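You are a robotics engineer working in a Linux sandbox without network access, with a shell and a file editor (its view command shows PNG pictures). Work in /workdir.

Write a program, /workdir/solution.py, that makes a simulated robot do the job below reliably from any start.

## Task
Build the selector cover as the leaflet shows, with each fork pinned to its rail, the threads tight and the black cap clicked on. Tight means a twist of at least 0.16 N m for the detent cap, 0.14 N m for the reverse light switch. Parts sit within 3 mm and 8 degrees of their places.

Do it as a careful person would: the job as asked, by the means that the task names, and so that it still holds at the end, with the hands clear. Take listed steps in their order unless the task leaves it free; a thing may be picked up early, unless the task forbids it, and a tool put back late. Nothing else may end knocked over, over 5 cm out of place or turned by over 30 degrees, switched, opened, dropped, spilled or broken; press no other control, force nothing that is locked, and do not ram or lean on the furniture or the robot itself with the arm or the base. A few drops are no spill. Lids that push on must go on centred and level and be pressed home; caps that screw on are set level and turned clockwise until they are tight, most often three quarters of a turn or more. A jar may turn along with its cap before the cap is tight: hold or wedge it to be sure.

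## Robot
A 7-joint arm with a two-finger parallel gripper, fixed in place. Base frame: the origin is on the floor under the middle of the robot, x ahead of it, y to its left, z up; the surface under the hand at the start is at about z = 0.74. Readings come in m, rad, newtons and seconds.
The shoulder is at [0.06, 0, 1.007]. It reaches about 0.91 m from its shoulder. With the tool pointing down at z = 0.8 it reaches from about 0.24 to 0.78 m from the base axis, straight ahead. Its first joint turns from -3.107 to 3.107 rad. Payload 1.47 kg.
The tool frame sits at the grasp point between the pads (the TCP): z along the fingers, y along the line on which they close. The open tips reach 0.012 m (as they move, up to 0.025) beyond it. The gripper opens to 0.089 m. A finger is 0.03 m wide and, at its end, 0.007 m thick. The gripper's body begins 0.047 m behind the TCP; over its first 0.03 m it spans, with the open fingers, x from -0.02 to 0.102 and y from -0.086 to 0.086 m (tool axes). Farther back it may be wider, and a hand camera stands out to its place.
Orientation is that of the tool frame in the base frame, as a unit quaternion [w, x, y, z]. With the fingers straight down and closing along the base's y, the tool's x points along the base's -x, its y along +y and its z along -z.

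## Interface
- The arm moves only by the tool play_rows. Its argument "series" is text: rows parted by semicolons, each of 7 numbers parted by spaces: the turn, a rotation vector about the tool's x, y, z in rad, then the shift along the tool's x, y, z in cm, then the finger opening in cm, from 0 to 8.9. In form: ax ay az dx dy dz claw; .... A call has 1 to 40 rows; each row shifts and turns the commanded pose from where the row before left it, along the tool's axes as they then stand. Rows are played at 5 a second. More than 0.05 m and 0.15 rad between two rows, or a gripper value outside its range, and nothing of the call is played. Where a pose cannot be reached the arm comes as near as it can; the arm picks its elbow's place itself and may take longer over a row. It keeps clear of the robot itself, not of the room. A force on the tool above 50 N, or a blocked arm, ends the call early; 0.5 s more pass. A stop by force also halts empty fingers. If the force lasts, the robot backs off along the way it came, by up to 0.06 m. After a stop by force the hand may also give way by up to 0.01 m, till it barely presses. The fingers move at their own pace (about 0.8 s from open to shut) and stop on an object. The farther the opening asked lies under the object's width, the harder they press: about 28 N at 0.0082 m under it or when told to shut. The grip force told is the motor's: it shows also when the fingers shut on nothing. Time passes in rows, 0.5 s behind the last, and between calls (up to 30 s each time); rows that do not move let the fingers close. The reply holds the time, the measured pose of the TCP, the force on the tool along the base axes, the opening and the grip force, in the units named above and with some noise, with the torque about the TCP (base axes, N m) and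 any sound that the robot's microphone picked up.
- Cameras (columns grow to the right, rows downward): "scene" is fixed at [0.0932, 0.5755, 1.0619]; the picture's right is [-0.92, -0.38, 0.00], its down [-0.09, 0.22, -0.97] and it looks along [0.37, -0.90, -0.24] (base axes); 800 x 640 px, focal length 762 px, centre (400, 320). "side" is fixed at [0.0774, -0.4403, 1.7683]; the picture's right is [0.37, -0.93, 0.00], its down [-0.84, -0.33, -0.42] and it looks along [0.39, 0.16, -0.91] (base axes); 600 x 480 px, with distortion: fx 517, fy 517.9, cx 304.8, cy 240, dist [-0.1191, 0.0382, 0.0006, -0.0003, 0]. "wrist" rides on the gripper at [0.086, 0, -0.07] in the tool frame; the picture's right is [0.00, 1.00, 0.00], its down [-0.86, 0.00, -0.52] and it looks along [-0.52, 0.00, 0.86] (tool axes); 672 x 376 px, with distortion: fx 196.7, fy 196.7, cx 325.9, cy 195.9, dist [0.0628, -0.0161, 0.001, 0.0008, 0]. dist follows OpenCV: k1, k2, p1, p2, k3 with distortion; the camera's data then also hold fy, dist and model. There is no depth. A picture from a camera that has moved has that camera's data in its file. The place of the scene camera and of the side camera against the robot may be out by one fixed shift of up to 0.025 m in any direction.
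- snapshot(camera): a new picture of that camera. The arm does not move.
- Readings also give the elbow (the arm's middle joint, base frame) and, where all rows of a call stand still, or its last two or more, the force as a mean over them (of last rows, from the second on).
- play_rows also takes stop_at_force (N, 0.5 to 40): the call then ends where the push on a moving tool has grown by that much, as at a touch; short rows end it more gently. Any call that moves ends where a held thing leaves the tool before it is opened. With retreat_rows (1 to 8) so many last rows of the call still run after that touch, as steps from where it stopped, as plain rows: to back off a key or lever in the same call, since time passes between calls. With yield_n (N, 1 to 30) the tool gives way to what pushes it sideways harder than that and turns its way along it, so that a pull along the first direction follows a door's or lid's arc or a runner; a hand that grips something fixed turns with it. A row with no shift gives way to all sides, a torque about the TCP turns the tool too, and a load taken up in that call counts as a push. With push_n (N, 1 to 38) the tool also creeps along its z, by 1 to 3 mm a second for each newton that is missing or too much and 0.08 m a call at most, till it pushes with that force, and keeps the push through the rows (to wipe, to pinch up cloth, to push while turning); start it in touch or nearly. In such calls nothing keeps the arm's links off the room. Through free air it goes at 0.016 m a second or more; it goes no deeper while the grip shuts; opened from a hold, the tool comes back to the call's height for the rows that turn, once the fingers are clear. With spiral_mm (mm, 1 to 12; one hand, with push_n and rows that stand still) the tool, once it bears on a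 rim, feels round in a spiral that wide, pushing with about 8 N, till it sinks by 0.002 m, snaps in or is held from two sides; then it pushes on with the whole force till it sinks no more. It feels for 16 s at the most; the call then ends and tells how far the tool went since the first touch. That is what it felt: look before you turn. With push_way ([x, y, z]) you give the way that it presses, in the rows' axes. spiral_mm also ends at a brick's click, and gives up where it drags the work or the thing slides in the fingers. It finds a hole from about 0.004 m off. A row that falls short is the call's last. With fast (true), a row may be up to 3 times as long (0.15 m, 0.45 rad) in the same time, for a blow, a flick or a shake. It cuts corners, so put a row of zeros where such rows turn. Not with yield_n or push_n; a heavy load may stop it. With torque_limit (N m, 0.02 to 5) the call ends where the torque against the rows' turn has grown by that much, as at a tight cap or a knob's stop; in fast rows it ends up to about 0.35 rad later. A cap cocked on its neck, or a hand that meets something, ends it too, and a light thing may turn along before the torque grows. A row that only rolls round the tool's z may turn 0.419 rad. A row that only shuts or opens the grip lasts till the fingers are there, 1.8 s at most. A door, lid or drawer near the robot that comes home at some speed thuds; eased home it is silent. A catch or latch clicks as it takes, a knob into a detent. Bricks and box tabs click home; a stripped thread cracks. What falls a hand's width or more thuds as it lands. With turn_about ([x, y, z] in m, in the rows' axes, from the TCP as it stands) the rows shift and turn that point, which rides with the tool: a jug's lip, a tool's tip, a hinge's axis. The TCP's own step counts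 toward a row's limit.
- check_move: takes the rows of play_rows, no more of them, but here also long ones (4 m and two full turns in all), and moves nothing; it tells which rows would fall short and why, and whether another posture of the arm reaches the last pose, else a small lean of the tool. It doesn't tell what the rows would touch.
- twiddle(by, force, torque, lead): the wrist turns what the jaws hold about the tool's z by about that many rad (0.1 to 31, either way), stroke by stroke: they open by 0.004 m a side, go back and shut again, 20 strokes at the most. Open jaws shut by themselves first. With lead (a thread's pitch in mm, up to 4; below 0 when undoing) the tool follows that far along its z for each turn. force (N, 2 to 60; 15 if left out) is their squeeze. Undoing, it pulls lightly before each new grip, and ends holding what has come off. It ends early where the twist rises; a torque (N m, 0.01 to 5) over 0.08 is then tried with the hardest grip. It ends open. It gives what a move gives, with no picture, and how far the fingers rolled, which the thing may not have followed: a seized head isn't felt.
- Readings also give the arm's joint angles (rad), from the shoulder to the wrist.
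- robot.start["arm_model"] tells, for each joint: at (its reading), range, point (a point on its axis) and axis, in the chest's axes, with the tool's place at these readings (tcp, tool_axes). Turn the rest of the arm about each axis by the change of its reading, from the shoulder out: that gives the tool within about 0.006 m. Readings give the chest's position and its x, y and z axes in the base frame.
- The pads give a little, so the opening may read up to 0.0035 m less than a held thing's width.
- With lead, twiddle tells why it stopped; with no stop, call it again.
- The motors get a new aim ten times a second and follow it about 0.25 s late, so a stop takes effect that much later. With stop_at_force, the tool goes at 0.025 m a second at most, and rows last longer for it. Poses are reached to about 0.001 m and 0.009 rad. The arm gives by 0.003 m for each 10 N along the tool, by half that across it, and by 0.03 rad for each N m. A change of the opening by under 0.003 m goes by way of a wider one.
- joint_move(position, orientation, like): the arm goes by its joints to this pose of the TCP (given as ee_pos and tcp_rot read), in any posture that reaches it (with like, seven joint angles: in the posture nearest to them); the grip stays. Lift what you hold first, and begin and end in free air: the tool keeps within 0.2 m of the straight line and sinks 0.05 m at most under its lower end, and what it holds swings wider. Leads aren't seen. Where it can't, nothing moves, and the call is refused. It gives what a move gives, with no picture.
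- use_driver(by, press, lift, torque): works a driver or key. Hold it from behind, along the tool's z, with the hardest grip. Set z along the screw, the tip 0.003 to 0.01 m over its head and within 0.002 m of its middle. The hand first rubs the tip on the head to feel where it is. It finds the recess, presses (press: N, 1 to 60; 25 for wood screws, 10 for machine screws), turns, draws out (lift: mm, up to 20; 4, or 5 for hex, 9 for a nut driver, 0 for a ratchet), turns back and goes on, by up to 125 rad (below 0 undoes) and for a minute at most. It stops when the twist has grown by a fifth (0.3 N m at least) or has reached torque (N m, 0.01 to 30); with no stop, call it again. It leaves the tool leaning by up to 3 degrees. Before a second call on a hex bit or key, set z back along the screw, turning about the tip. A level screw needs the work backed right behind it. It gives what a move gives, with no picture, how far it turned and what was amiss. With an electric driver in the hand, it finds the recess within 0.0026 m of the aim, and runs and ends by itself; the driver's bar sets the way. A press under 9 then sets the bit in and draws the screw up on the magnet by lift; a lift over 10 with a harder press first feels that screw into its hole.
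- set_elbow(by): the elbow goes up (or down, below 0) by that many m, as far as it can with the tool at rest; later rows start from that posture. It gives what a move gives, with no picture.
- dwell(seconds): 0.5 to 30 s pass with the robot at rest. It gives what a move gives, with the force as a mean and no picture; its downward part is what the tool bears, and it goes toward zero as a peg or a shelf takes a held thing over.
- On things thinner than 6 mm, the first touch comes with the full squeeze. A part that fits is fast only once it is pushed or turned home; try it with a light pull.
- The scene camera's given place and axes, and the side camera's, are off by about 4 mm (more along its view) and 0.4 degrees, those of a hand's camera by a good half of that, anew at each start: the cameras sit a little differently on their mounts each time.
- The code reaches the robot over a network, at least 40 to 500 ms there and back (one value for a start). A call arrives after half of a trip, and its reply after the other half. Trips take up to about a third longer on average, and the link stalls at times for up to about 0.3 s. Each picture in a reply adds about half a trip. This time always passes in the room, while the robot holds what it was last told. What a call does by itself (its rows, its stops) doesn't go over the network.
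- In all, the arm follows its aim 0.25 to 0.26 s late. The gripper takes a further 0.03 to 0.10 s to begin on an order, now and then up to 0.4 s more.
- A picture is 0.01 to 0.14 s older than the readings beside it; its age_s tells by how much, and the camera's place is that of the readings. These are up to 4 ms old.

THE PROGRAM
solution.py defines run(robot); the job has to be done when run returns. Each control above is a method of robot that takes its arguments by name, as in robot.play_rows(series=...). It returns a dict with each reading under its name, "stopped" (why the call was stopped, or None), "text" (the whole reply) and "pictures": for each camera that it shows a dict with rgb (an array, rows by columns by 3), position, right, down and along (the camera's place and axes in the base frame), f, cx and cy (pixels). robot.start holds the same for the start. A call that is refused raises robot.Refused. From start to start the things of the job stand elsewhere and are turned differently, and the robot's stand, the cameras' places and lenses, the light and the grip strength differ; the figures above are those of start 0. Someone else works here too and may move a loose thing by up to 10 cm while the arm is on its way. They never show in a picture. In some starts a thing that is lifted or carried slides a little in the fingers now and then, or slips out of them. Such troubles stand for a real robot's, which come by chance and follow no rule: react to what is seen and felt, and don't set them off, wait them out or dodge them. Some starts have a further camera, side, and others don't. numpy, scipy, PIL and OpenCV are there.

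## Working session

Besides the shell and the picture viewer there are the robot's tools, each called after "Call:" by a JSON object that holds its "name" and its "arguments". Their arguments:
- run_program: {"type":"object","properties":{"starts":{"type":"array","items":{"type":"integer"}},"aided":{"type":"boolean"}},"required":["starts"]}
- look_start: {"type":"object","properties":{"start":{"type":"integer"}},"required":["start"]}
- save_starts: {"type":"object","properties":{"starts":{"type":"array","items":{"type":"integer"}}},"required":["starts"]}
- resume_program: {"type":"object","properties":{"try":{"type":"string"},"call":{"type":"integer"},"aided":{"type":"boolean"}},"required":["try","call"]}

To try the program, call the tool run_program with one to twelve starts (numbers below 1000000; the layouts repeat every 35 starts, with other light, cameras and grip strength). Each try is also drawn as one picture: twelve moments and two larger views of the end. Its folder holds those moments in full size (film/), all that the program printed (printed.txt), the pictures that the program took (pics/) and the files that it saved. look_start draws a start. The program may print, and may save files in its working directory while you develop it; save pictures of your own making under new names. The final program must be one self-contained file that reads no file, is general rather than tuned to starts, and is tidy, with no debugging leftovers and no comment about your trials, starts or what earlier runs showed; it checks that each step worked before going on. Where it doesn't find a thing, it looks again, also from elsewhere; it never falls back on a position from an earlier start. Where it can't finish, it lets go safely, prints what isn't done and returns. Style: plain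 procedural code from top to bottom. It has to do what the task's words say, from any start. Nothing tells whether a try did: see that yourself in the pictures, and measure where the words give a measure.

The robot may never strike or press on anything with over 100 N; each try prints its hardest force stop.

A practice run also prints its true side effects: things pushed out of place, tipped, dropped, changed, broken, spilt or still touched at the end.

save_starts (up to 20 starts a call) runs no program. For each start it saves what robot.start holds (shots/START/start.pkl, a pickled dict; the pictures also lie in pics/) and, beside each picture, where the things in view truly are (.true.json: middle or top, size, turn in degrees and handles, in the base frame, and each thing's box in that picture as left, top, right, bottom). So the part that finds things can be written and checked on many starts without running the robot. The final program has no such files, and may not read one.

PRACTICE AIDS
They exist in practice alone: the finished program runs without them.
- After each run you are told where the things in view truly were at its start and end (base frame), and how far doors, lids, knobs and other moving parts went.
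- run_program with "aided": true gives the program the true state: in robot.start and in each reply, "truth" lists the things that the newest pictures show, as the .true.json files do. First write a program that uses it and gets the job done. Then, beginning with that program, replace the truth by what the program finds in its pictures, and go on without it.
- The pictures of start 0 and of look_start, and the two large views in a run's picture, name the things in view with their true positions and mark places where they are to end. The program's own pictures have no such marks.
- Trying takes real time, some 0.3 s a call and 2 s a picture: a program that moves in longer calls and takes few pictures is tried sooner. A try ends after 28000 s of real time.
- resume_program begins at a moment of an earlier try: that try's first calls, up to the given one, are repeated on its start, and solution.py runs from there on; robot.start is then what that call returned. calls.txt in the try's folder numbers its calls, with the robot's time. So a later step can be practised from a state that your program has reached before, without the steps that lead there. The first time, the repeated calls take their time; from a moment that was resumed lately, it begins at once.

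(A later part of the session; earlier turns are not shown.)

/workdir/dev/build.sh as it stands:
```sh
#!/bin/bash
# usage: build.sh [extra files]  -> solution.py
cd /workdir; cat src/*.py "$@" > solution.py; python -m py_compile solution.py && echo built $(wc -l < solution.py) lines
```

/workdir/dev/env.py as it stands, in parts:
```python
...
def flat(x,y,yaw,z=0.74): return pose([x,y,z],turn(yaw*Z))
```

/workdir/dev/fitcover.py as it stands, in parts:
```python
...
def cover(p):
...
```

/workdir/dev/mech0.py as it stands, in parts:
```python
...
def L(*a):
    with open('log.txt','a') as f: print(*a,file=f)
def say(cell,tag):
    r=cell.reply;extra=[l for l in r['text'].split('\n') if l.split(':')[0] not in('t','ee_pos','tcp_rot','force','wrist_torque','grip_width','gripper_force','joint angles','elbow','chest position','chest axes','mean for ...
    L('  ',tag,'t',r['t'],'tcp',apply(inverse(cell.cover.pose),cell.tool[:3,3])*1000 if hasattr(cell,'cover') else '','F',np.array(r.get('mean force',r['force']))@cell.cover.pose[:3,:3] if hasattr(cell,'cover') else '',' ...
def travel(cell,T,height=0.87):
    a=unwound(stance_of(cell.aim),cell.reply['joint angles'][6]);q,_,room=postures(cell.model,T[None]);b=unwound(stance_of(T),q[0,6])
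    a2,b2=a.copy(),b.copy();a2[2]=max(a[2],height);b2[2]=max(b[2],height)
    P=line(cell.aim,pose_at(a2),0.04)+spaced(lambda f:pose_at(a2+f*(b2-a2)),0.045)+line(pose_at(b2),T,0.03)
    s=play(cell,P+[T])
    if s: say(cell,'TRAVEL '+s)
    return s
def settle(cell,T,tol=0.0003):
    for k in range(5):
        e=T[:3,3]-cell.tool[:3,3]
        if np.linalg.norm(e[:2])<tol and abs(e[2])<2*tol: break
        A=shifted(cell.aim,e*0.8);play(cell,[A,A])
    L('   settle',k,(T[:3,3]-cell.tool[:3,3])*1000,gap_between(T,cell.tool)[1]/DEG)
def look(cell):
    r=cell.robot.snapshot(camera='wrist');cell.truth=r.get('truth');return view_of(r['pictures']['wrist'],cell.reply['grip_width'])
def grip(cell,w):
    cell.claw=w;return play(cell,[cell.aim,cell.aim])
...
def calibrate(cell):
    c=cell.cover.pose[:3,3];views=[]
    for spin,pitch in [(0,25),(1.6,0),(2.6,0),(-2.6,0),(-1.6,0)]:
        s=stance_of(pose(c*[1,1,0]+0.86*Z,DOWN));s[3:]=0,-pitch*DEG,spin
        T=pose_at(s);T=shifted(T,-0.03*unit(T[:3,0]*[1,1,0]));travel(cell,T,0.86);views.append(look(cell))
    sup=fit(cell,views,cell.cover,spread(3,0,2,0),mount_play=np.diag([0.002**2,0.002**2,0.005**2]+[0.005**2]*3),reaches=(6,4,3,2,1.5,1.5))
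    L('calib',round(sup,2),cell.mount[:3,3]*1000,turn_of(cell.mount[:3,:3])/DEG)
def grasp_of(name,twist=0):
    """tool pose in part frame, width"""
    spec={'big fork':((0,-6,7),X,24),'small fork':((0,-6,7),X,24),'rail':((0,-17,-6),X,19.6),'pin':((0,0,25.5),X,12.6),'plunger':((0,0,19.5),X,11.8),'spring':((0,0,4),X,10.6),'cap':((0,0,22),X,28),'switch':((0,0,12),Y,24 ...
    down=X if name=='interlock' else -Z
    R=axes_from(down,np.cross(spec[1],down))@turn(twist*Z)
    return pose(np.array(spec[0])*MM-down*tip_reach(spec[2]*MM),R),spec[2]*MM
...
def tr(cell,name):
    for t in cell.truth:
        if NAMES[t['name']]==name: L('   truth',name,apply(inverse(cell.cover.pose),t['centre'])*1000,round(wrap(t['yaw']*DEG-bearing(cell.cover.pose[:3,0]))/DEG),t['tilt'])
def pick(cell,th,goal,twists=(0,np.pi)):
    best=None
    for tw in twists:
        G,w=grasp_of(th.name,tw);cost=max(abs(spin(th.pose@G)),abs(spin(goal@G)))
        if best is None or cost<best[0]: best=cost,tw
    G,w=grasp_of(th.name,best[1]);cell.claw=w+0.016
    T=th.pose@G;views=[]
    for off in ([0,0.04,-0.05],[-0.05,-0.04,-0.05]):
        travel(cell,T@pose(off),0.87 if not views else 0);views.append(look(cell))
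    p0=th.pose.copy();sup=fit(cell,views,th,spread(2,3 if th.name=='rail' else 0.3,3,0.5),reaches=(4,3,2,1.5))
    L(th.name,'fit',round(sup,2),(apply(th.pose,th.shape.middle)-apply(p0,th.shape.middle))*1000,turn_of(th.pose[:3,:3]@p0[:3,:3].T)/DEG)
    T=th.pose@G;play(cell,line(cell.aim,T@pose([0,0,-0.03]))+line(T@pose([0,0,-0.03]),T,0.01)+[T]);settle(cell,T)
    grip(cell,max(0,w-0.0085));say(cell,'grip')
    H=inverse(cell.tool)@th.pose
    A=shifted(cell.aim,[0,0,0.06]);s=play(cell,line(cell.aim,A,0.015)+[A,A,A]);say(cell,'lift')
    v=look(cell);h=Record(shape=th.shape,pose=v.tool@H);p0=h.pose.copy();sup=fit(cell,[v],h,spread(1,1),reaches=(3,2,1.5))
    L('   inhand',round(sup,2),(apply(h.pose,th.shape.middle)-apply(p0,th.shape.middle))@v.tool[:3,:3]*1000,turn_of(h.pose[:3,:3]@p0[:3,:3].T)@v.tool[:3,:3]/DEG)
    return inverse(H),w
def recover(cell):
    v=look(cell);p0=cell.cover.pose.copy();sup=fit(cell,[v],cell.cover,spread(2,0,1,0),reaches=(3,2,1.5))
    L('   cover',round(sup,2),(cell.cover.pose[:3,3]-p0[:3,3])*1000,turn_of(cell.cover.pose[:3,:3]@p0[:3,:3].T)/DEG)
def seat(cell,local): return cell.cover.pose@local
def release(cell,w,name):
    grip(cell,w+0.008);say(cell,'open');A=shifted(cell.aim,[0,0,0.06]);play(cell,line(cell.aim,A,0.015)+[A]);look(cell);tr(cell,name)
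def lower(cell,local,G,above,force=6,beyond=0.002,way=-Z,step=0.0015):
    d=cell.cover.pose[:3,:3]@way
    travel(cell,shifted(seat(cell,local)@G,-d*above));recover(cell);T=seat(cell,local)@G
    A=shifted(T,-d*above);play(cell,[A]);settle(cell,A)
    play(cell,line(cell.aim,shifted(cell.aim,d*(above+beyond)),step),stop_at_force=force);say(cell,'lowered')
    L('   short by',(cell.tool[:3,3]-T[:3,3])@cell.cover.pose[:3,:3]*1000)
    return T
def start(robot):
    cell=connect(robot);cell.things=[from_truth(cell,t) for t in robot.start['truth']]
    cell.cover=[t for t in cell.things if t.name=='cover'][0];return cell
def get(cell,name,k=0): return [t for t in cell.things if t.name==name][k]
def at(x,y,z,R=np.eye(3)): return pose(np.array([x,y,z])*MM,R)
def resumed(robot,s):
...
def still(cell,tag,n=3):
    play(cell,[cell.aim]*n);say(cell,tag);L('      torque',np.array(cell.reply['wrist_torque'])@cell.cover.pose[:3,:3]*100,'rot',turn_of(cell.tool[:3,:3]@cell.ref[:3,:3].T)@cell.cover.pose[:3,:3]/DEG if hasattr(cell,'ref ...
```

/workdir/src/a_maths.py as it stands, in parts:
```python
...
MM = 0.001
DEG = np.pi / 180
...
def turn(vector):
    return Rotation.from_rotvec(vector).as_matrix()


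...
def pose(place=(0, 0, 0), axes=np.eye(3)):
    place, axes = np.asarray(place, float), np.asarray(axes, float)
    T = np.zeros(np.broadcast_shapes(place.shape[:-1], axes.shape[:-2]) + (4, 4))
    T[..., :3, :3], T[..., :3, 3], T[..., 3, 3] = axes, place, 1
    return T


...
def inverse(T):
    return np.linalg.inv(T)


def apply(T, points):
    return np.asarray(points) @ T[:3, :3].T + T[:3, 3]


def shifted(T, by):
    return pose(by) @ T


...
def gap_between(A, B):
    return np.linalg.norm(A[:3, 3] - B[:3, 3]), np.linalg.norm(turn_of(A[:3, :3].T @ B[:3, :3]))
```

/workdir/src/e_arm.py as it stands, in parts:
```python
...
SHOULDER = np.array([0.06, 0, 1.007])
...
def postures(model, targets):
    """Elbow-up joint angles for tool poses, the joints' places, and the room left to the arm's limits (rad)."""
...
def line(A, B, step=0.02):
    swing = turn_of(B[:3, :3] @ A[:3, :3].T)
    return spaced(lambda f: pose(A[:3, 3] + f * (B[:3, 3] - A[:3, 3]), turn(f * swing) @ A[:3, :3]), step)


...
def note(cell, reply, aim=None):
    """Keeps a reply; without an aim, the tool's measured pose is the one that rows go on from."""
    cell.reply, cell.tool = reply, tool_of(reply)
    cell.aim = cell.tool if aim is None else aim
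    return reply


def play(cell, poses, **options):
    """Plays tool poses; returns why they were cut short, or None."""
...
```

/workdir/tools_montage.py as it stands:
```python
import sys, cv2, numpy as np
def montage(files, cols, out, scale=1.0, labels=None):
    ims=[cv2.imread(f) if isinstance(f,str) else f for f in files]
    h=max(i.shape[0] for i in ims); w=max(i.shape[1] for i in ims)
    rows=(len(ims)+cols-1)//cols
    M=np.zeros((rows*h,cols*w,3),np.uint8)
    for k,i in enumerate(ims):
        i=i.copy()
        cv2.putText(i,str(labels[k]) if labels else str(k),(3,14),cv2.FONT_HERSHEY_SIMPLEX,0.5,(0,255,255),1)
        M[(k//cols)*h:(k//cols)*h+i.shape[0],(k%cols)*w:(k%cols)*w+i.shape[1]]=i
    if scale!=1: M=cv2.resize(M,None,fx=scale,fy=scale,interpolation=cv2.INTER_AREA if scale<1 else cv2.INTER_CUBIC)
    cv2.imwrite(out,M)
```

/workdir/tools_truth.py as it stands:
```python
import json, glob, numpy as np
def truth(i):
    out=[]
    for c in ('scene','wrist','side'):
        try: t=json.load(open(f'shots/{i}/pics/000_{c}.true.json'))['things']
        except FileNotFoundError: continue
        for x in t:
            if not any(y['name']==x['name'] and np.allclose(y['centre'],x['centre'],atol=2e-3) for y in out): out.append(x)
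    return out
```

```bash
cd /workdir; ls runs/010_start7/pics | grep png | tr '\n' ' '; cat > dev/sh.py <<'E'
import sys,glob,cv2,numpy as np
sys.path.insert(0,'/workdir')
from tools_montage import montage
run=sys.argv[1];ims=[];lab=[]
run=sorted(glob.glob('/workdir/runs/%s*'%run))[-1] if run!='last' else sorted(glob.glob('/workdir/runs/*'))[-1]
for a in sys.argv[2:]:
    f=glob.glob(f'{run}/pics/{int(a):03d}_*.png')[0];im=cv2.imread(f)
    if 'wrist' in f: im=cv2.resize(im[20:376,150:500],None,fx=1.25,fy=1.25,interpolation=cv2.INTER_CUBIC)
    else: im=cv2.resize(im,None,fx=0.55,fy=0.55,interpolation=cv2.INTER_AREA)
    ims.append(im);lab.append(a)
montage(ims,3,'/workdir/tmp/a.png',labels=lab)
E
```

```text
073_wrist.png 076_wrist.png 079_wrist.png 081_wrist.png 085_wrist.png 087_wrist.png 090_wrist.png 092_wrist.png 099_wrist.png 107_scene.png 108_wrist.png 122_wrist.png 124_wrist.png 126_wrist.png 136_wrist.png 147_scene.png 148_wrist.png 161_wrist.png 
```

```bash
cd /workdir; python dev/sh.py last 108 122 126 136 147 148
```

```text
(no output)
```

View /workdir/tmp/a.png

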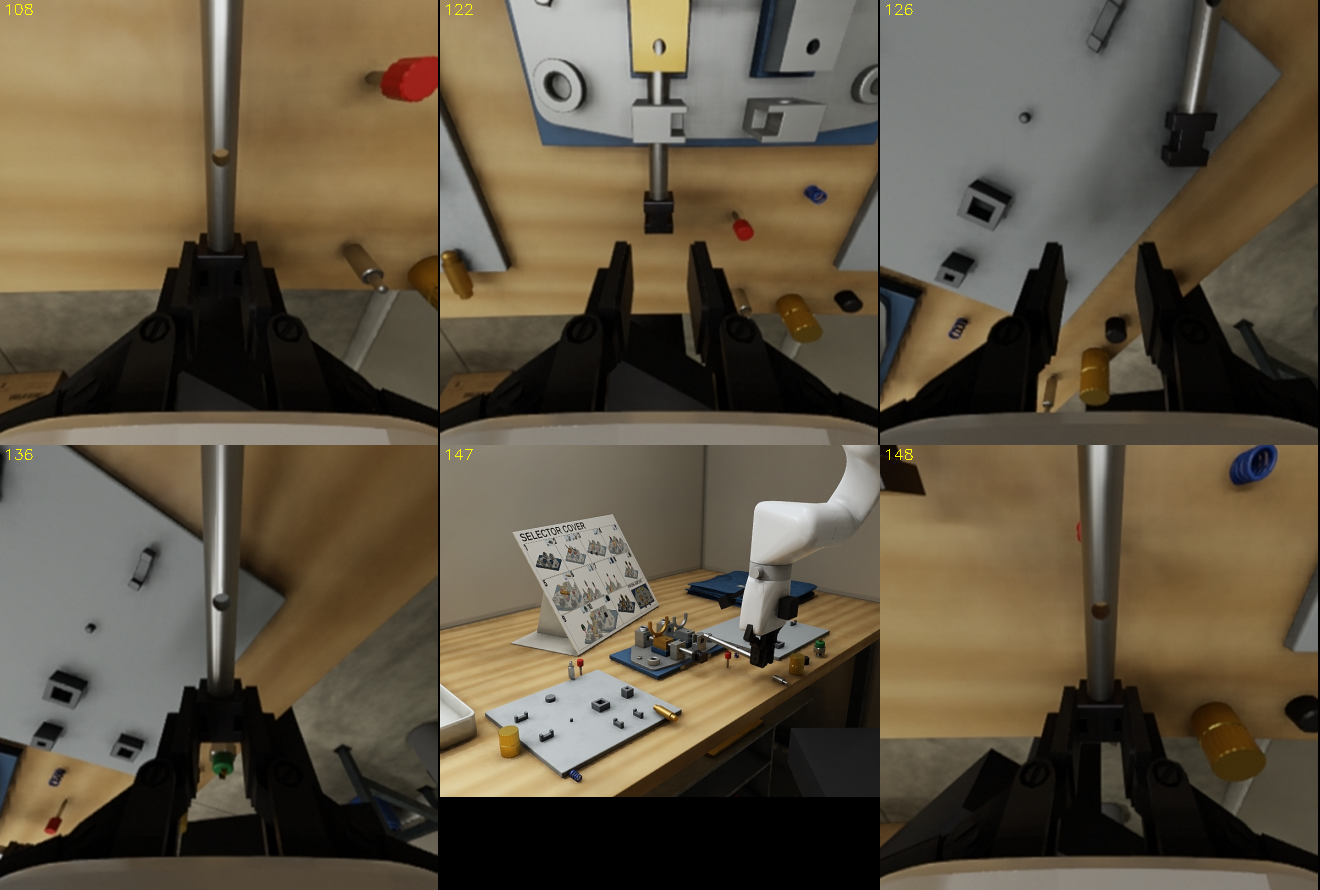

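```bash
cd /workdir; grep " 150\.\| 144\." runs/010_start7/calls.txt
cat > dev/m1.py <<'E'
def run(robot):
    cell=resumed(robot,7);cell.claw=0.0111
    R=cell.cover.pose[:3,:3];d=R[:,1];cell.ref=cell.tool;still(cell,'start')
    for dx,dz in [(0,0),(0,1.5),(0,-1.5),(1.5,0),(-1.5,0)]:
        P=apply(cell.cover.pose,np.array([-34+dx,-120,58.3+dz])*MM);A=pose(P,cell.ref[:3,:3]);play(cell,line(cell.aim,A)+[A]);still(cell,f'back {dx} {dz}')
        play(cell,line(cell.aim,shifted(cell.aim,d*0.015),0.001),stop_at_force=9);still(cell,'pushed')
        if apply(inverse(cell.cover.pose),cell.tool[:3,3])[1]>-0.109: break
    grip(cell,0.028);A=shifted(cell.aim,[0,0,0.03]);play(cell,line(cell.aim,A)+[A]);look(cell);tr(cell,'rail')
    A=shifted(A,-d*0.035);cell.claw=0.0;play(cell,line(cell.aim,A)+[A]*3);A=shifted(A,[0,0,-0.03]);play(cell,line(cell.aim,A)+[A])
    for k in range(12):
        s=play(cell,line(cell.aim,shifted(cell.aim,d*0.006),0.0015)+[shifted(cell.aim,d*0.006)]*2,stop_at_force=14);say(cell,'nudge')
        if s: break
    A=shifted(cell.aim,-d*0.005+[0,0,0.05]);play(cell,line(cell.aim,A)+[A]);look(cell);tr(cell,'rail');tr(cell,'cover');recover(cell)
    L(cell.reply['joint angles']);T=shifted(cell.aim,[0,0,0.05]);q=postures(cell.model,T[None])[0][0];L(q)
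    x,y,z,w=Rotation.from_matrix(T[:3,:3]).as_quat()
    note(cell,robot.joint_move(position=list(T[:3,3]),orientation=[w,x,y,z],like=list(q)),T);say(cell,'jm');L(cell.reply['joint angles'],gap_between(T,cell.tool))
E
dev/build.sh dev/mech0.py dev/m1.py
```

```text
90 144.6 s play_rows
92 150.4 s play_rows
built 640 lines
```

Call:
{"name": "resume_program", "arguments": {"try": "010_start7", "call": 92, "aided": true}}

```text
start 7: the program ran to its end; ended at 183 s after 22 calls; force stops 0; side effects: none; picture: runs/011_start7/film.png
truly, at the start (base frame, m): selector cover middle [0.471, 0.4, 0.771], turned -45.0 degrees; big shift fork middle [0.307, 0.38, 0.771], turned -116.0 degrees; selector rail middle [0.215, 0.555, 0.758], turned -138.0 degrees; fork pin middle [0.363, 0.583, 0.757], turned 172.0 degrees; detent plunger middle [0.326, 0.595, 0.769], turned 123.0 degrees; detent spring middle [0.04, 0.539, 0.745], turned -44.0 degrees; small shift fork middle [0.698, 0.273, 0.768], turned 26.0 degrees; selector rail middle [0.646, 0.034, 0.755], turned -103.0 degrees; fork pin middle [0.398, 0.284, 0.757], turned -148.0 degrees; detent plunger middle [0.345, 0.204, 0.759], turned 87.0 degrees; detent spring middle [0.454, 0.256, 0.748], turned -162.0 degrees; interlock plunger middle [0.186, 0.416, 0.757], turned -139.0 degrees; detent cap middle [0.102, 0.645, 0.759], turned 162.0 degrees; detent cap middle [0.373, 0.148, 0.759], turned -77.0 degrees; reverse light switch middle [0.461, 0.072, 0.76], turned -26.0 degrees; breather cap middle [0.419, 0.117, 0.747], turned 85.0 degrees
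truly, at the end (base frame, m): selector cover middle [0.471, 0.4, 0.771], turned -45.0 degrees; big shift fork middle [0.439, 0.417, 0.799], turned -45.0 degrees; selector rail middle [0.44, 0.418, 0.78], turned -45.0 degrees; fork pin middle [0.363, 0.583, 0.757], turned 172.0 degrees; detent plunger middle [0.326, 0.595, 0.769], turned 123.0 degrees; detent spring middle [0.04, 0.539, 0.745], turned -44.0 degrees; small shift fork middle [0.487, 0.368, 0.796], turned -45.0 degrees; selector rail middle [0.646, 0.034, 0.755], turned -103.0 degrees; fork pin middle [0.398, 0.284, 0.757], turned -148.0 degrees; detent plunger middle [0.345, 0.204, 0.759], turned 87.0 degrees; detent spring middle [0.454, 0.256, 0.748], turned -162.0 degrees; interlock plunger middle [0.186, 0.416, 0.757], turned -139.0 degrees; detent cap middle [0.102, 0.645, 0.759], turned 162.0 degrees; detent cap middle [0.373, 0.148, 0.759], turned -77.0 degrees; reverse light switch middle [0.461, 0.072, 0.76], turned -26.0 degrees; breather cap middle [0.419, 0.117, 0.747], turned 85.0 degrees
```

```bash
cd /workdir; cat $(ls -d runs/* | tail -1)/log.txt | cut -c1-220
```

```text
   start t 153.5 tcp [ -34.28 -115.72   57.5 ] F [  1.11 -10.93   2.97] w 0.02 24.7 q3 -0.581 []
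      torque [-12.03  -3.51  -7.  ] rot [0. 0. 0.]
   back 0 0 t 155.7 tcp [ -33.5  -115.09   58.6 ] F [-0.41  0.23 -1.23] w 0.02 24.6 q3 -0.583 []
      torque [-7.07  0.01  2.  ] rot [ 0.62 -0.01  0.  ]
   pushed t 160.7 tcp [ -34.18 -102.08   58.8 ] F [0.54 0.35 0.17] w 0.02 24.7 q3 -0.567 []
      torque [-4.95 -0.7  -6.  ] rot [ 0.62 -0.01  0.  ]
   truth rail [-34.04 -32.92  40.  ] 0 0
   truth rail [ 382.94 -135.61   15.  ] -58 4
   nudge t 168.0 tcp [ -34.52 -130.5    58.4 ] F [0.11 0.05 0.07] w 0.0 22.9 q3 -0.569 []
   nudge t 170.1 tcp [ -34.58 -123.92   58.5 ] F [-0.38 -0.46  0.16] w 0.0 21.9 q3 -0.56 []
   nudge t 172.1 tcp [ -34.78 -118.62   57.8 ] F [-0.38 -0.69 -0.16] w 0.0 22.4 q3 -0.555 []
   nudge t 174.1 tcp [ -34.63 -111.83   58.3 ] F [ 0.11 -0.02 -0.19] w 0.0 22.4 q3 -0.548 []
   nudge t 176.1 tcp [ -34.26 -106.67   57.9 ] F [ 0.32 -0.23  0.1 ] w 0.0 22.9 q3 -0.541 []
   nudge t 178.1 tcp [ -33.97 -101.58   57.3 ] F [-0.29 -2.36  0.75] w 0.0 22.2 q3 -0.534 []
   nudge t 179.9 tcp [ -34.04 -101.51   57.7 ] F [ 0.28 -2.4   0.3 ] w 0.0 21.8 q3 -0.565 ["stopped in row 6: the force on the tool changed by as much as was asked; the commanded pose now lies on the row's line, as far a
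   truth rail [-33.99  -8.88  40.  ] 0 0
   truth rail [ 382.94 -135.61   15.  ] -58 4
   truth cover [ 0.68  0.24 31.  ] 0 0
   cover 0.67 [-0.   0.4  0. ] [0.   0.   0.08]
[1.443, 0.201, -0.607, 2.203, 0.15, 0.791, -0.051]
[ 0.85  0.08 -0.    2.15 -0.01  0.92  0.06]
   jm t 183.1 tcp [ -33.69 -106.35  157.8 ] F [ 0.21  0.21 -0.8 ] w 0.0 22.4 q3 -0.009 []
[0.853, 0.084, -0.009, 2.147, -0.009, 0.923, 0.063] (np.float64(0.00046235651385073847), np.float64(0.0))
```

```bash
cd /workdir
cat > dev/odd.py <<'E'
exec(open('/workdir/dev/env.py').read())
for i in range(35):
    T=truth(i);c=[t for t in T if t['name']=='selector cover'][0];C=flat(*c['centre'][:2],c['yaw']*DEG)
    out=[]
    for t in T:
        p=apply(inverse(C),t['centre'])*1000
        if t is not c and -235<p[1]<-60 and abs(abs(p[0])-34)<18+t['size'][0]*500 and t['foot_top_z'][1]>0.768 and 'shift' not in t['name']: out.append((t['name'].split()[-1],int(p[0]),int(p[1]),int(t['foot_top_z'][1]*1000-740)))
    r=[np.hypot(*(apply(C,[x,-0.2,0])-SHOULDER)[:2]) for x in(-.034,.034)]
    print(i,'r %.2f %.2f'%tuple(r),out)
E
python dev/odd.py
```

```text
0 r 0.39 0.44 []
1 r 0.60 0.64 []
2 r 0.44 0.46 []
3 r 0.72 0.77 [('pin', 40, -142, 35)]
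4 r 0.45 0.48 [('cap', -9, -152, 38)]
5 r 0.49 0.47 []
6 r 0.33 0.38 [('switch', -28, -110, 40)]
7 r 0.37 0.38 [('pin', 30, -133, 35), ('plunger', 49, -227, 37)]
8 r 0.35 0.38 [('cap', -14, -196, 38)]
9 r 0.27 0.30 []
10 r 0.38 0.37 [('pin', 26, -145, 35), ('pin', -42, -103, 35), ('plunger', 25, -96, 37)]
11 r 0.49 0.42 []
12 r 0.54 0.47 []
13 r 0.40 0.42 [('plunger', -18, -120, 37), ('plunger', 23, -101, 37)]
14 r 0.63 0.57 []
15 r 0.38 0.41 []
16 r 0.34 0.35 []
17 r 0.53 0.59 []
18 r 0.50 0.44 []
19 r 0.41 0.44 [('switch', -59, -171, 40)]
20 r 0.39 0.39 [('pin', 54, -117, 35)]
21 r 0.53 0.60 [('cap', -9, -176, 48)]
22 r 0.61 0.62 []
23 r 0.41 0.34 [('pin', -16, -136, 35)]
24 r 0.53 0.58 []
25 r 0.66 0.59 [('plunger', 43, -143, 47)]
26 r 0.59 0.52 []
27 r 0.35 0.37 []
28 r 0.62 0.55 []
29 r 0.38 0.40 []
30 r 0.50 0.43 []
31 r 0.40 0.41 [('cap', -34, -163, 38)]
32 r 0.45 0.47 [('plunger', -55, -206, 37)]
33 r 0.79 0.79 []
34 r 0.31 0.34 [('pin', 51, -195, 35)]
```

```bash
cd /workdir; python - <<'E'
s=open('dev/mech0.py').read()
s=s.replace("'rail':((0,-17,-6),X,19.6)","'rail':((0,-17,-3),X,19.6)")
s=s.replace("""def release(cell,w,name):
    grip(cell,w+0.008);say(cell,'open');A=shifted(cell.aim,[0,0,0.06]);play(cell,line(cell.aim,A,0.015)+[A]);look(cell);tr(cell,name)""",
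"""def sync(cell):
    T=cell.tool;x,y,z,w=Rotation.from_matrix(T[:3,:3]).as_quat()
    note(cell,cell.robot.joint_move(position=list(T[:3,3]),orientation=[w,x,y,z],like=cell.reply['joint angles']),T)
def release(cell,w,name):
    grip(cell,w+0.008);say(cell,'open');A=shifted(cell.aim,[0,0,0.06]);play(cell,line(cell.aim,A,0.015)+[A]);sync(cell);look(cell);tr(cell,name)""")
s=s.replace("for k in range(5):\n        e=T","for k in range(3):\n        e=T").replace("tol=0.0003","tol=0.0005")
s=s.replace("    L('   settle',k,","    if gap_between(T,cell.tool)[0]>0.001: L('   settle',k,")
s=s.replace("say(cell,'grip')","0").replace("say(cell,'lift')","say(cell,'lift')").replace(";say(cell,'open')","")
s=s.replace("extra)\n","[e[:110] for e in extra])\n")
open('dev/mech0.py','w').write(s)
E
cat > dev/m1.py <<'E'
def loc(cell): return apply(inverse(cell.cover.pose),cell.tool[:3,3])
def run(robot):
    cell=start(robot);calibrate(cell);pickle.dump((cell.mount,cell.cover.pose),open('/workdir/tmp/cal23.pkl','wb'))
    for name,x in(('big fork',-34),('small fork',34)):
        local=at(x,-11,28);G,w=pick(cell,get(cell,name),seat(cell,local));lower(cell,local,G,0.012);release(cell,w,name)
    for k,x in enumerate((-34,34)):
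        local=at(x,-62,40);G,w=pick(cell,get(cell,'rail',k),seat(cell,local))
        T=seat(cell,local)@G;d=cell.cover.pose[:3,1];A=shifted(T,-d*0.138);cell.ref=T
        travel(cell,A);settle(cell,A);A=cell.aim;n=0
        for j in range(8):
            left=(T[:3,3]-cell.tool[:3,3])@d
            if left<0.001: break
            s=play(cell,line(cell.aim,shifted(cell.aim,d*(left+0.0005)),0.003),stop_at_force=5);say(cell,'push')
            if s and (T[:3,3]-cell.tool[:3,3])@d>0.002:
                n+=1;left=(T[:3,3]-cell.tool[:3,3])@d;B=shifted(T,-d*(left+0.002)+Z*[0,0.0007,-0.0007,0.0014,-0.0014,0,0,0,0][n]);play(cell,[B,B])
            else: break
        if (T[:3,3]-cell.tool[:3,3])@d>0.1: return
        release(cell,w,'rail')
    for k,x in enumerate((-34,34)):
        local=at(x,-21,28.3);G,w=pick(cell,get(cell,'pin',k),seat(cell,local));lower(cell,local,G,0.028);release(cell,w,'pin')
    local=at(-27,-53,39.7,turn(np.pi/2*Y));G,w=pick(cell,get(cell,'interlock'),seat(cell,local));lower(cell,local,G,0.024);release(cell,w,'interlock')
    for k,x in enumerate((-34,34)):
        local=at(x,50,44);G,w=pick(cell,get(cell,'plunger',k),seat(cell,local),np.arange(4)*np.pi/2);lower(cell,local,G,0.022,beyond=0);release(cell,w,'plunger')
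    for k,x in enumerate((-34,34)):
        local=at(x,50,72.5);G,w=pick(cell,get(cell,'spring',k),seat(cell,local),np.arange(4)*np.pi/2);lower(cell,local,G,0.014,beyond=0.001);release(cell,w,'spring')
E
dev/build.sh dev/mech0.py dev/m1.py
```

```text
built 652 lines
```

Call:
{"name": "run_program", "arguments": {"starts": [23], "aided": true}}

```text
start 23: the program ran to its end; ended at 419 s after 256 calls; force stops 1, the hardest at 52 N; side effects: none; picture: runs/012_start23/film.png
truly, at the start (base frame, m): selector cover middle [0.45, 0.008, 0.771], turned -160.0 degrees; big shift fork middle [0.677, 0.029, 0.771], turned 166.0 degrees; selector rail middle [0.454, 0.434, 0.754], turned 22.0 degrees; fork pin middle [0.318, 0.191, 0.757], turned -12.0 degrees; detent plunger middle [0.618, 0.169, 0.759], turned 11.0 degrees; detent spring middle [0.673, 0.169, 0.748], turned -109.0 degrees; small shift fork middle [0.57, -0.149, 0.778], turned -134.0 degrees; selector rail middle [0.489, -0.345, 0.763], turned -90.0 degrees; fork pin middle [0.419, 0.142, 0.757], turned 32.0 degrees; detent plunger middle [0.505, -0.416, 0.759], turned -141.0 degrees; detent spring middle [0.509, -0.17, 0.758], turned 145.0 degrees; interlock plunger middle [0.456, 0.192, 0.757], turned 0.0 degrees; detent cap middle [0.655, 0.324, 0.759], turned 167.0 degrees; detent cap middle [0.356, -0.193, 0.759], turned -116.0 degrees; reverse light switch middle [0.511, -0.235, 0.77], turned -30.0 degrees; breather cap middle [0.627, -0.305, 0.747], turned 159.0 degrees
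truly, at the end (base frame, m): selector cover middle [0.45, 0.008, 0.771], turned -160.0 degrees; big shift fork middle [0.665, 0.022, 0.771], turned 101.0 degrees; selector rail middle [0.463, 0.071, 0.78], turned -157.0 degrees; fork pin middle [0.468, 0.055, 0.797], turned 174.0 degrees; detent plunger middle [0.499, -0.027, 0.793], turned -160.0 degrees; detent spring middle [0.499, -0.027, 0.809], turned -165.0 degrees; small shift fork middle [0.412, 0.005, 0.798], turned -160.0 degrees; selector rail middle [0.381, 0.096, 0.778], turned -160.0 degrees; fork pin middle [0.413, 0.099, 0.757], turned -51.0 degrees; detent plunger middle [0.435, -0.051, 0.793], turned -160.0 degrees; detent spring middle [0.435, -0.051, 0.809], turned -159.0 degrees; interlock plunger middle [0.454, 0.193, 0.757], turned -2.0 degrees; detent cap middle [0.655, 0.324, 0.759], turned 167.0 degrees; detent cap middle [0.356, -0.193, 0.759], turned -116.0 degrees; reverse light switch middle [0.511, -0.235, 0.77], turned -30.0 degrees; breather cap middle [0.627, -0.305, 0.747], turned 159.0 degrees
```

```bash
cd /workdir; cat $(ls -d runs/* | tail -1)/log.txt | grep -v "inhand\|  cover\|lift" | cut -c1-200
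```

```text
calib 0.7 [-0.31  1.36 -3.82] [-0.01 -0.03  0.1 ]
big fork fit 0.34 [-0.29 -0.71 -0.04] [0.01 0.03 0.5 ]
   settle 2 [ -3.38  -2.57 -14.67] 1.199212168266382
   lowered t 52.2 tcp [-37.93 -21.25  74.9 ] F [-0.61 -0.2  -0.  ] w 0.015 0.0 q3 1.091 ['stops so far: 1, the hardest at 52 N']
   short by [ 0.84 -0.66 -2.34]
   truth big fork [-206.16   62.47   31.  ] -99 0
small fork fit 0.52 [0.25 0.54 0.36] [ 0.05 -0.1   0.87]
   lowered t 82.6 tcp [ 31.9  -17.01  63.5 ] F [ 0.53 -0.3   0.2 ] w 0.0241 21.8 q3 0.897 ['stops so far: 1, the hardest at 52 N', 'stopped in row 10: the force on the tool changed by as much as was a
   short by [-1.18  0.13  3.46]
   truth small fork [ 36.35 -10.88  58.  ] -1 9
rail fit 0.68 [ 0.06 -0.58 -0.26] [-5.21 -0.96 -0.28]
   settle 2 [-0.21 -0.54 -3.71] 0.8564589073988174
   push t 119.9 tcp [ -33.48 -123.51   68.6 ] F [-1.31 -1.22 -1.3 ] w 0.0199 19.2 q3 0.717 ['stops so far: 1, the hardest at 52 N', 'stopped in row 34: the force on the tool changed by as much as was 
   push t 122.3 tcp [ -33.43 -123.95   69.4 ] F [-3.07  0.09 -2.  ] w 0.0199 19.2 q3 0.714 ['stops so far: 1, the hardest at 52 N', 'stopped in row 3: the force on the tool changed by as much as was a
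   push t 124.7 tcp [ -33.08 -123.87   68.4 ] F [-0.8  -0.98 -0.9 ] w 0.0199 19.4 q3 0.71 ['stops so far: 1, the hardest at 52 N', 'stopped in row 3: the force on the tool changed by as much as was as
   push t 127.3 tcp [ -33.49 -123.82   68.8 ] F [-0.95 -0.82 -0.3 ] w 0.0199 19.3 q3 0.709 ['stops so far: 1, the hardest at 52 N', 'stopped in row 3: the force on the tool changed by as much as was a
   push t 129.7 tcp [ -33.27 -123.8    68.5 ] F [-2.29 -0.42 -1.2 ] w 0.0199 19.2 q3 0.705 ['stops so far: 1, the hardest at 52 N', 'stopped in row 3: the force on the tool changed by as much as was a
   push t 132.1 tcp [ -33.33 -123.67   68.3 ] F [-5.05 -1.2  -1.5 ] w 0.0199 19.2 q3 0.702 ['stops so far: 1, the hardest at 52 N', 'stopped in row 3: the force on the tool changed by as much as was a
   push t 134.6 tcp [ -33.46 -123.73   68.2 ] F [-0.74 -1.11  0.1 ] w 0.0199 19.3 q3 0.7 ['stops so far: 1, the hardest at 52 N', 'stopped in row 3: the force on the tool changed by as much as was ask
   push t 137.1 tcp [ -33.21 -123.93   67.7 ] F [-3.01 -0.04 -2.  ] w 0.0199 19.2 q3 0.696 ['stops so far: 1, the hardest at 52 N', 'stopped in row 3: the force on the tool changed by as much as was a
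   truth rail [-33.69 -55.05  40.  ] 0 3
   truth rail [ 87.86 344.76  23.  ] 69 0
rail fit 0.67 [-0.52  0.91 -0.34] [-0.59 -0.38  0.23]
   settle 2 [-0.57 -0.44 -0.77] 0.2560609957226756
   push t 167.1 tcp [  34.41 -205.46   62.4 ] F [-0.75 -0.57 -1.3 ] w 0.02 19.7 q3 1.023 ['stops so far: 1, the hardest at 52 N', 'stopped in row 6: the force on the tool changed by as much as was ask
   push t 171.6 tcp [  34.2  -173.65   64.  ] F [ 0.3  -2.04 -2.1 ] w 0.02 19.3 q3 0.944 ['stops so far: 1, the hardest at 52 N', 'stopped in row 14: the force on the tool changed by as much as was as
   push t 174.0 tcp [  33.77 -173.38   62.  ] F [-0.11 -0.28 -1.4 ] w 0.02 20.0 q3 0.951 ['stops so far: 1, the hardest at 52 N', 'stopped in row 3: the force on the tool changed by as much as was ask
   push t 176.4 tcp [  33.24 -173.93   64.2 ] F [-0.18 -1.32 -1.4 ] w 0.02 19.5 q3 0.951 ['stops so far: 1, the hardest at 52 N', 'stopped in row 3: the force on the tool changed by as much as was ask
   push t 178.8 tcp [  33.67 -173.34   61.6 ] F [-0.2 -1.1 -1.5] w 0.02 19.8 q3 0.949 ['stops so far: 1, the hardest at 52 N', 'stopped in row 3: the force on the tool changed by as much as was asked;
   push t 181.1 tcp [  34.21 -173.33   62.8 ] F [-0.93 -1.04 -1.4 ] w 0.02 19.2 q3 0.942 ['stops so far: 1, the hardest at 52 N', 'stopped in row 3: the force on the tool changed by as much as was ask
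   push t 183.5 tcp [  33.51 -173.49   62.7 ] F [ 0.42 -2.29 -1.4 ] w 0.02 19.7 q3 0.942 ['stops so far: 1, the hardest at 52 N', 'stopped in row 3: the force on the tool changed by as much as was ask
   push t 186.0 tcp [  34.22 -173.87   63.4 ] F [-0.22 -0.88 -0.7 ] w 0.02 19.1 q3 0.944 ['stops so far: 1, the hardest at 52 N', 'stopped in row 3: the force on the tool changed by as much as was ask
   truth rail [-33.69 -55.05  40.  ] 0 3
   truth rail [  33.67 -106.03   38.  ] -1 3
pin fit 0.74 [-0.15  0.6   0.01] [-0.01  0.   -0.  ]
   lowered t 218.8 tcp [-33.94 -21.57  95.4 ] F [-0.29 -1.07  1.2 ] w 0.0126 18.8 q3 0.443 ['stops so far: 1, the hardest at 52 N', 'stopped in row 12: the force on the tool changed by as much as was 
   short by [ 0.52 -0.15 16.61]
   truth pin [-33.21 -37.55  57.  ] -26 59
   truth pin [  2.85 -98.05  17.  ] 108 180
pin fit 0.07 [ 0.35  0.29 -0.  ] [-0.  0. -0.]
   lowered t 260.3 tcp [ 34.85 -20.77  79.6 ] F [-0.16 -0.15  1.1 ] w 0.0041 0.1 q3 0.721 ['stops so far: 1, the hardest at 52 N', 'stopped in row 21: the force on the tool changed by as much as was a
   short by [-0.61  0.07  0.1 ]
   truth pin [-33.24 -37.04  57.  ] -27 57
   truth pin [  2.75 -97.58  17.  ] 108 180
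interlock fit 0.69 [ 2.07 -0.33 -0.07] [0.   0.   0.66]
   settle 2 [0.17 1.97 2.15] 0.7746327624685938
   lowered t 299.9 tcp [ -2.24 -53.2   55.8 ] F [ 0.01 -0.54  0.7 ] w 0.0058 0.0 q3 0.585 ['stops so far: 1, the hardest at 52 N']
   short by [ 0.14  0.35 -2.17]
   truth interlock [ -69.   -171.34   17.  ] 157 90
plunger fit 0.63 [-0.03  0.66 -0.05] [ 0.    0.   -0.02]
   lowered t 329.5 tcp [-33.75  50.26  87.9 ] F [0.61 1.05 0.3 ] w 0.0115 15.7 q3 0.272 ['stops so far: 1, the hardest at 52 N']
   short by [ 0.31  0.71 -1.05]
   truth plunger [-33.81  50.39  53.  ] -1 0
   truth plunger [ 97.8 416.5  19. ] 18 0
plunger fit 0.63 [ 0.52  0.58 -0.01] [-0.    0.01 -0.05]
   settle 2 [-0.62 -0.14 -0.99] 0.32589752264311417
   lowered t 357.2 tcp [ 33.65  50.45 100.4 ] F [-0.05 -0.41 -0.  ] w 0.0114 15.4 q3 0.192 ['stops so far: 1, the hardest at 52 N', 'stopped in row 9: the force on the tool changed by as much as was a
   short by [-0.49  0.46 12.19]
   truth plunger [-33.9   50.69  53.  ] -1 0
   truth plunger [34.45 50.57 53.  ] -1 0
spring fit 0.54 [0.1  0.37 0.01] [-0.   -0.    0.03]
   lowered t 387.0 tcp [-34.12  48.91 100.2 ] F [-0.81 -0.44 -0.8 ] w 0.0106 17.0 q3 0.319 ['stops so far: 1, the hardest at 52 N']
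   short by [ 0.32 -1.04 -0.99]
   truth spring [-33.89  50.1   69.  ] -6 0
   truth spring [  7.15 187.45  18.  ] -56 0
spring fit 0.55 [-0.32  0.32 -0.03] [ 0.01  0.   -0.02]
   lowered t 414.4 tcp [ 33.4   49.94 100.5 ] F [-0.62 -0.52 -0.3 ] w 0.0106 18.0 q3 0.202 ['stops so far: 1, the hardest at 52 N']
   short by [-0.05  0.05 -1.33]
   truth spring [-34.17  50.57  69.  ] -6 0
   truth spring [34.18 50.61 69.  ] 0 0
```

View /workdir/runs/012_start23/film.png

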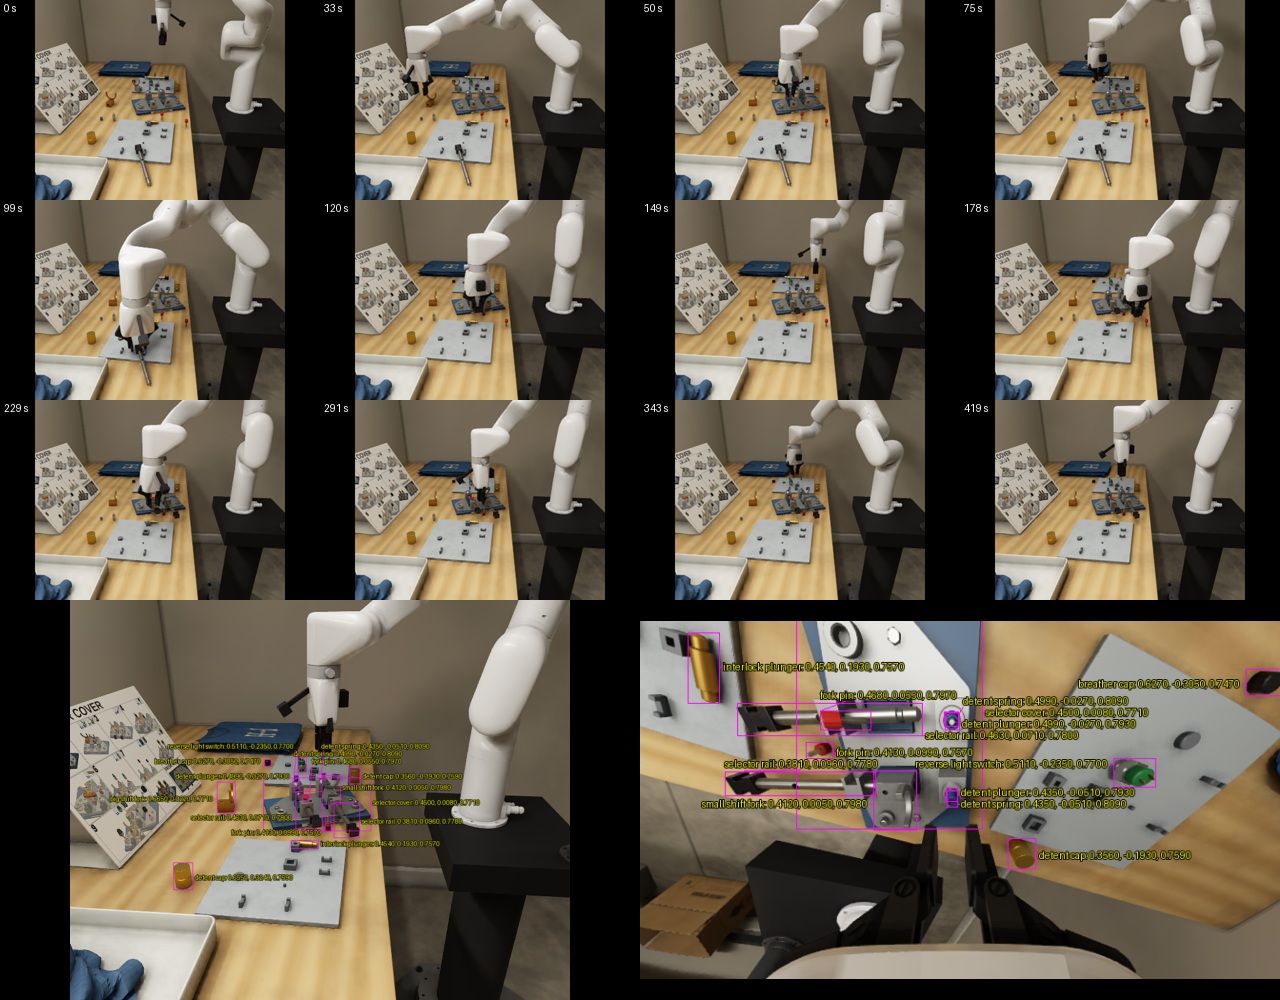

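```bash
cd /workdir; grep  "inhand\|  cover\|lift\|fit" runs/012_start23/log.txt | cut -c1-130 | head -16
```

```text
big fork fit 0.34 [-0.29 -0.71 -0.04] [0.01 0.03 0.5 ]
   lift t 44.0 tcp [-223.04   55.62   49.8 ] F [-0.49 -1.31 -0.7 ] w 0.015 0.0 q3 0.665 ['stops so far: 1, the hardest at 52 N', '
   inhand 0.1 [-0.02  0.1  -0.  ] [-0.04  0.    0.05]
   cover 0.56 [ 0.17 -0.05 -0.  ] [ 0.   -0.   -0.08]
small fork fit 0.52 [0.25 0.54 0.36] [ 0.05 -0.1   0.87]
   lift t 74.6 tcp [-55.3  182.44 102.1 ] F [ 0.26 -0.03 -0.18] w 0.0241 21.4 q3 0.639 ['stops so far: 1, the hardest at 52 N']
   inhand 0.75 [-0.06 -0.76 -0.24] [-0.16 -0.06 -0.03]
   cover 0.64 [-0.17  0.3   0.  ] [ 0.   -0.    0.12]
rail fit 0.68 [ 0.06 -0.58 -0.26] [-5.21 -0.96 -0.28]
   lift t 104.8 tcp [-153.58 -328.87   90.5 ] F [-0.03 -0.28 -1.54] w 0.0199 19.2 q3 0.97 ['stops so far: 1, the hardest at 52 N']
   inhand 0.59 [0.3  1.3  0.49] [-0.06 -0.02 -0.35]
rail fit 0.67 [-0.52  0.91 -0.34] [-0.59 -0.38  0.23]
   lift t 158.9 tcp [152.98 318.76 104.8 ] F [-0.09  0.13 -1.46] w 0.02 19.3 q3 0.209 ['stops so far: 1, the hardest at 52 N']
   inhand 0.65 [-0.48 -0.42  0.45] [ 0.01 -0.19 -0.21]
pin fit 0.74 [-0.15  0.6   0.01] [-0.01  0.   -0.  ]
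   lift t 208.1 tcp [  60.66 -217.47  109.1 ] F [-0.    0.31  0.16] w 0.0126 18.9 q3 0.454 ['stops so far: 1, the hardest at 52 N'
```

```bash
cd /workdir; tail -1 runs/012_start23/calls.txt; python - <<'E'
s=open('dev/mech0.py').read()
s=s.replace("    H=inverse(cell.tool)@th.pose\n","    H=inverse(cell.tool)@th.pose;H0=inverse(G);H0[[0,2],3]=H[[0,2],3];H=H0\n")
s=s.replace("if l.split(':')[0] not in('t',","if l.split(':')[0] not in('t','stops so far',").replace("e[:110]","e[:260]")
open('dev/mech0.py','w').write(s)
E
cat > dev/m1.py <<'E'
def roll(cell,by,step=0.2): return [cell.aim@pose(axes=turn(Z*a)) for a in np.linspace(0,by,int(abs(by)/step)+2)[1:]]
def run(robot):
    cell=resumed(robot,23);Q=np.arange(8)*np.pi/4
    local=at(-34,50,62);G,w=pick(cell,get(cell,'cap',0),seat(cell,local),Q);lower(cell,local,G,0.026,beyond=0.008);look(cell);tr(cell,'cap')
    for k in range(3):
        note(cell,robot.twiddle(by=12,force=20,torque=0.3,lead=1.5));say(cell,'twiddle');look(cell);tr(cell,'cap')
        if cell.reply['stopped'] or 'twist' in cell.reply['text']: break
    L(cell.reply['text']);L(list(cell.reply))
    release(cell,w,'cap')
    local=at(34,50,62);G,w=pick(cell,get(cell,'cap',1),seat(cell,local),Q);lower(cell,local,G,0.026,beyond=0.008)
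    for k in range(5):
        room=cell.reply.get("joints allow a turn about the tool's z of");q7=cell.reply['joint angles'][6]
        grip(cell,w+0.008);play(cell,roll(cell,-2.0-q7,0.4));grip(cell,0.0)
        for j in range(4):
            s=play(cell,roll(cell,1.0,0.15),push_n=6,torque_limit=0.3);say(cell,'roll');L('      q7',cell.reply['joint angles'][6],cell.reply['wrist_torque'])
            if s: break
        if s: break
    release(cell,w,'cap')
    local=at(-90,-38,30);G,w=pick(cell,get(cell,'switch'),seat(cell,local),np.arange(6)*np.pi/3);lower(cell,local,G,0.008,beyond=0.012);look(cell);tr(cell,'switch')
    for k in range(3):
        note(cell,robot.twiddle(by=12,force=20,torque=0.25,lead=1.5));say(cell,'twiddle');look(cell);tr(cell,'switch')
        if cell.reply['stopped'] or 'twist' in cell.reply['text']: break
    release(cell,w,'switch')
    local=at(90,-38,26);G,w=pick(cell,get(cell,'breather'),seat(cell,local),Q);lower(cell,local,G,0.014,beyond=0.003)
    play(cell,[cell.aim]*15,push_n=15);say(cell,'push');release(cell,w,'breather')
E
dev/build.sh dev/mech0.py dev/m1.py
```

```text
256 418.7 s snapshot
built 652 lines
```

Call:
{"name": "resume_program", "arguments": {"try": "012_start23", "call": 256, "aided": true}}

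```text
start 23: the program ran to its end; ended at 855 s after 130 calls; force stops 1, the hardest at 52 N; side effects: none; picture: runs/013_start23/film.png
truly, at the start (base frame, m): selector cover middle [0.45, 0.008, 0.771], turned -160.0 degrees; big shift fork middle [0.677, 0.029, 0.771], turned 166.0 degrees; selector rail middle [0.454, 0.434, 0.754], turned 22.0 degrees; fork pin middle [0.318, 0.191, 0.757], turned -12.0 degrees; detent plunger middle [0.618, 0.169, 0.759], turned 11.0 degrees; detent spring middle [0.673, 0.169, 0.748], turned -109.0 degrees; small shift fork middle [0.57, -0.149, 0.778], turned -134.0 degrees; selector rail middle [0.489, -0.345, 0.763], turned -90.0 degrees; fork pin middle [0.419, 0.142, 0.757], turned 32.0 degrees; detent plunger middle [0.505, -0.416, 0.759], turned -141.0 degrees; detent spring middle [0.509, -0.17, 0.758], turned 145.0 degrees; interlock plunger middle [0.456, 0.192, 0.757], turned 0.0 degrees; detent cap middle [0.655, 0.324, 0.759], turned 167.0 degrees; detent cap middle [0.356, -0.193, 0.759], turned -116.0 degrees; reverse light switch middle [0.511, -0.235, 0.77], turned -30.0 degrees; breather cap middle [0.627, -0.305, 0.747], turned 159.0 degrees
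truly, at the end (base frame, m): selector cover middle [0.45, 0.008, 0.771], turned -160.0 degrees; big shift fork middle [0.665, 0.022, 0.771], turned 101.0 degrees; selector rail middle [0.462, 0.072, 0.78], turned -157.0 degrees; fork pin middle [0.468, 0.055, 0.797], turned 173.0 degrees; detent plunger middle [0.499, -0.027, 0.793], turned -160.0 degrees; small shift fork middle [0.411, 0.005, 0.798], turned -160.0 degrees; selector rail middle [0.381, 0.097, 0.778], turned -160.0 degrees; fork pin middle [0.413, 0.099, 0.757], turned -51.0 degrees; interlock plunger middle [0.454, 0.193, 0.757], turned -2.0 degrees; detent cap middle [0.499, -0.027, 0.813], turned -157.0 degrees; detent cap middle [0.435, -0.051, 0.813], turned -157.0 degrees; reverse light switch middle [0.521, 0.075, 0.78], turned -159.0 degrees; breather cap middle [0.352, 0.012, 0.774], turned -159.0 degrees; second grey parts board middle [0.488, -0.255, 0.753], turned -90.0 degrees; first grey parts board middle [0.487, 0.292, 0.753], turned -92.0 degrees
```

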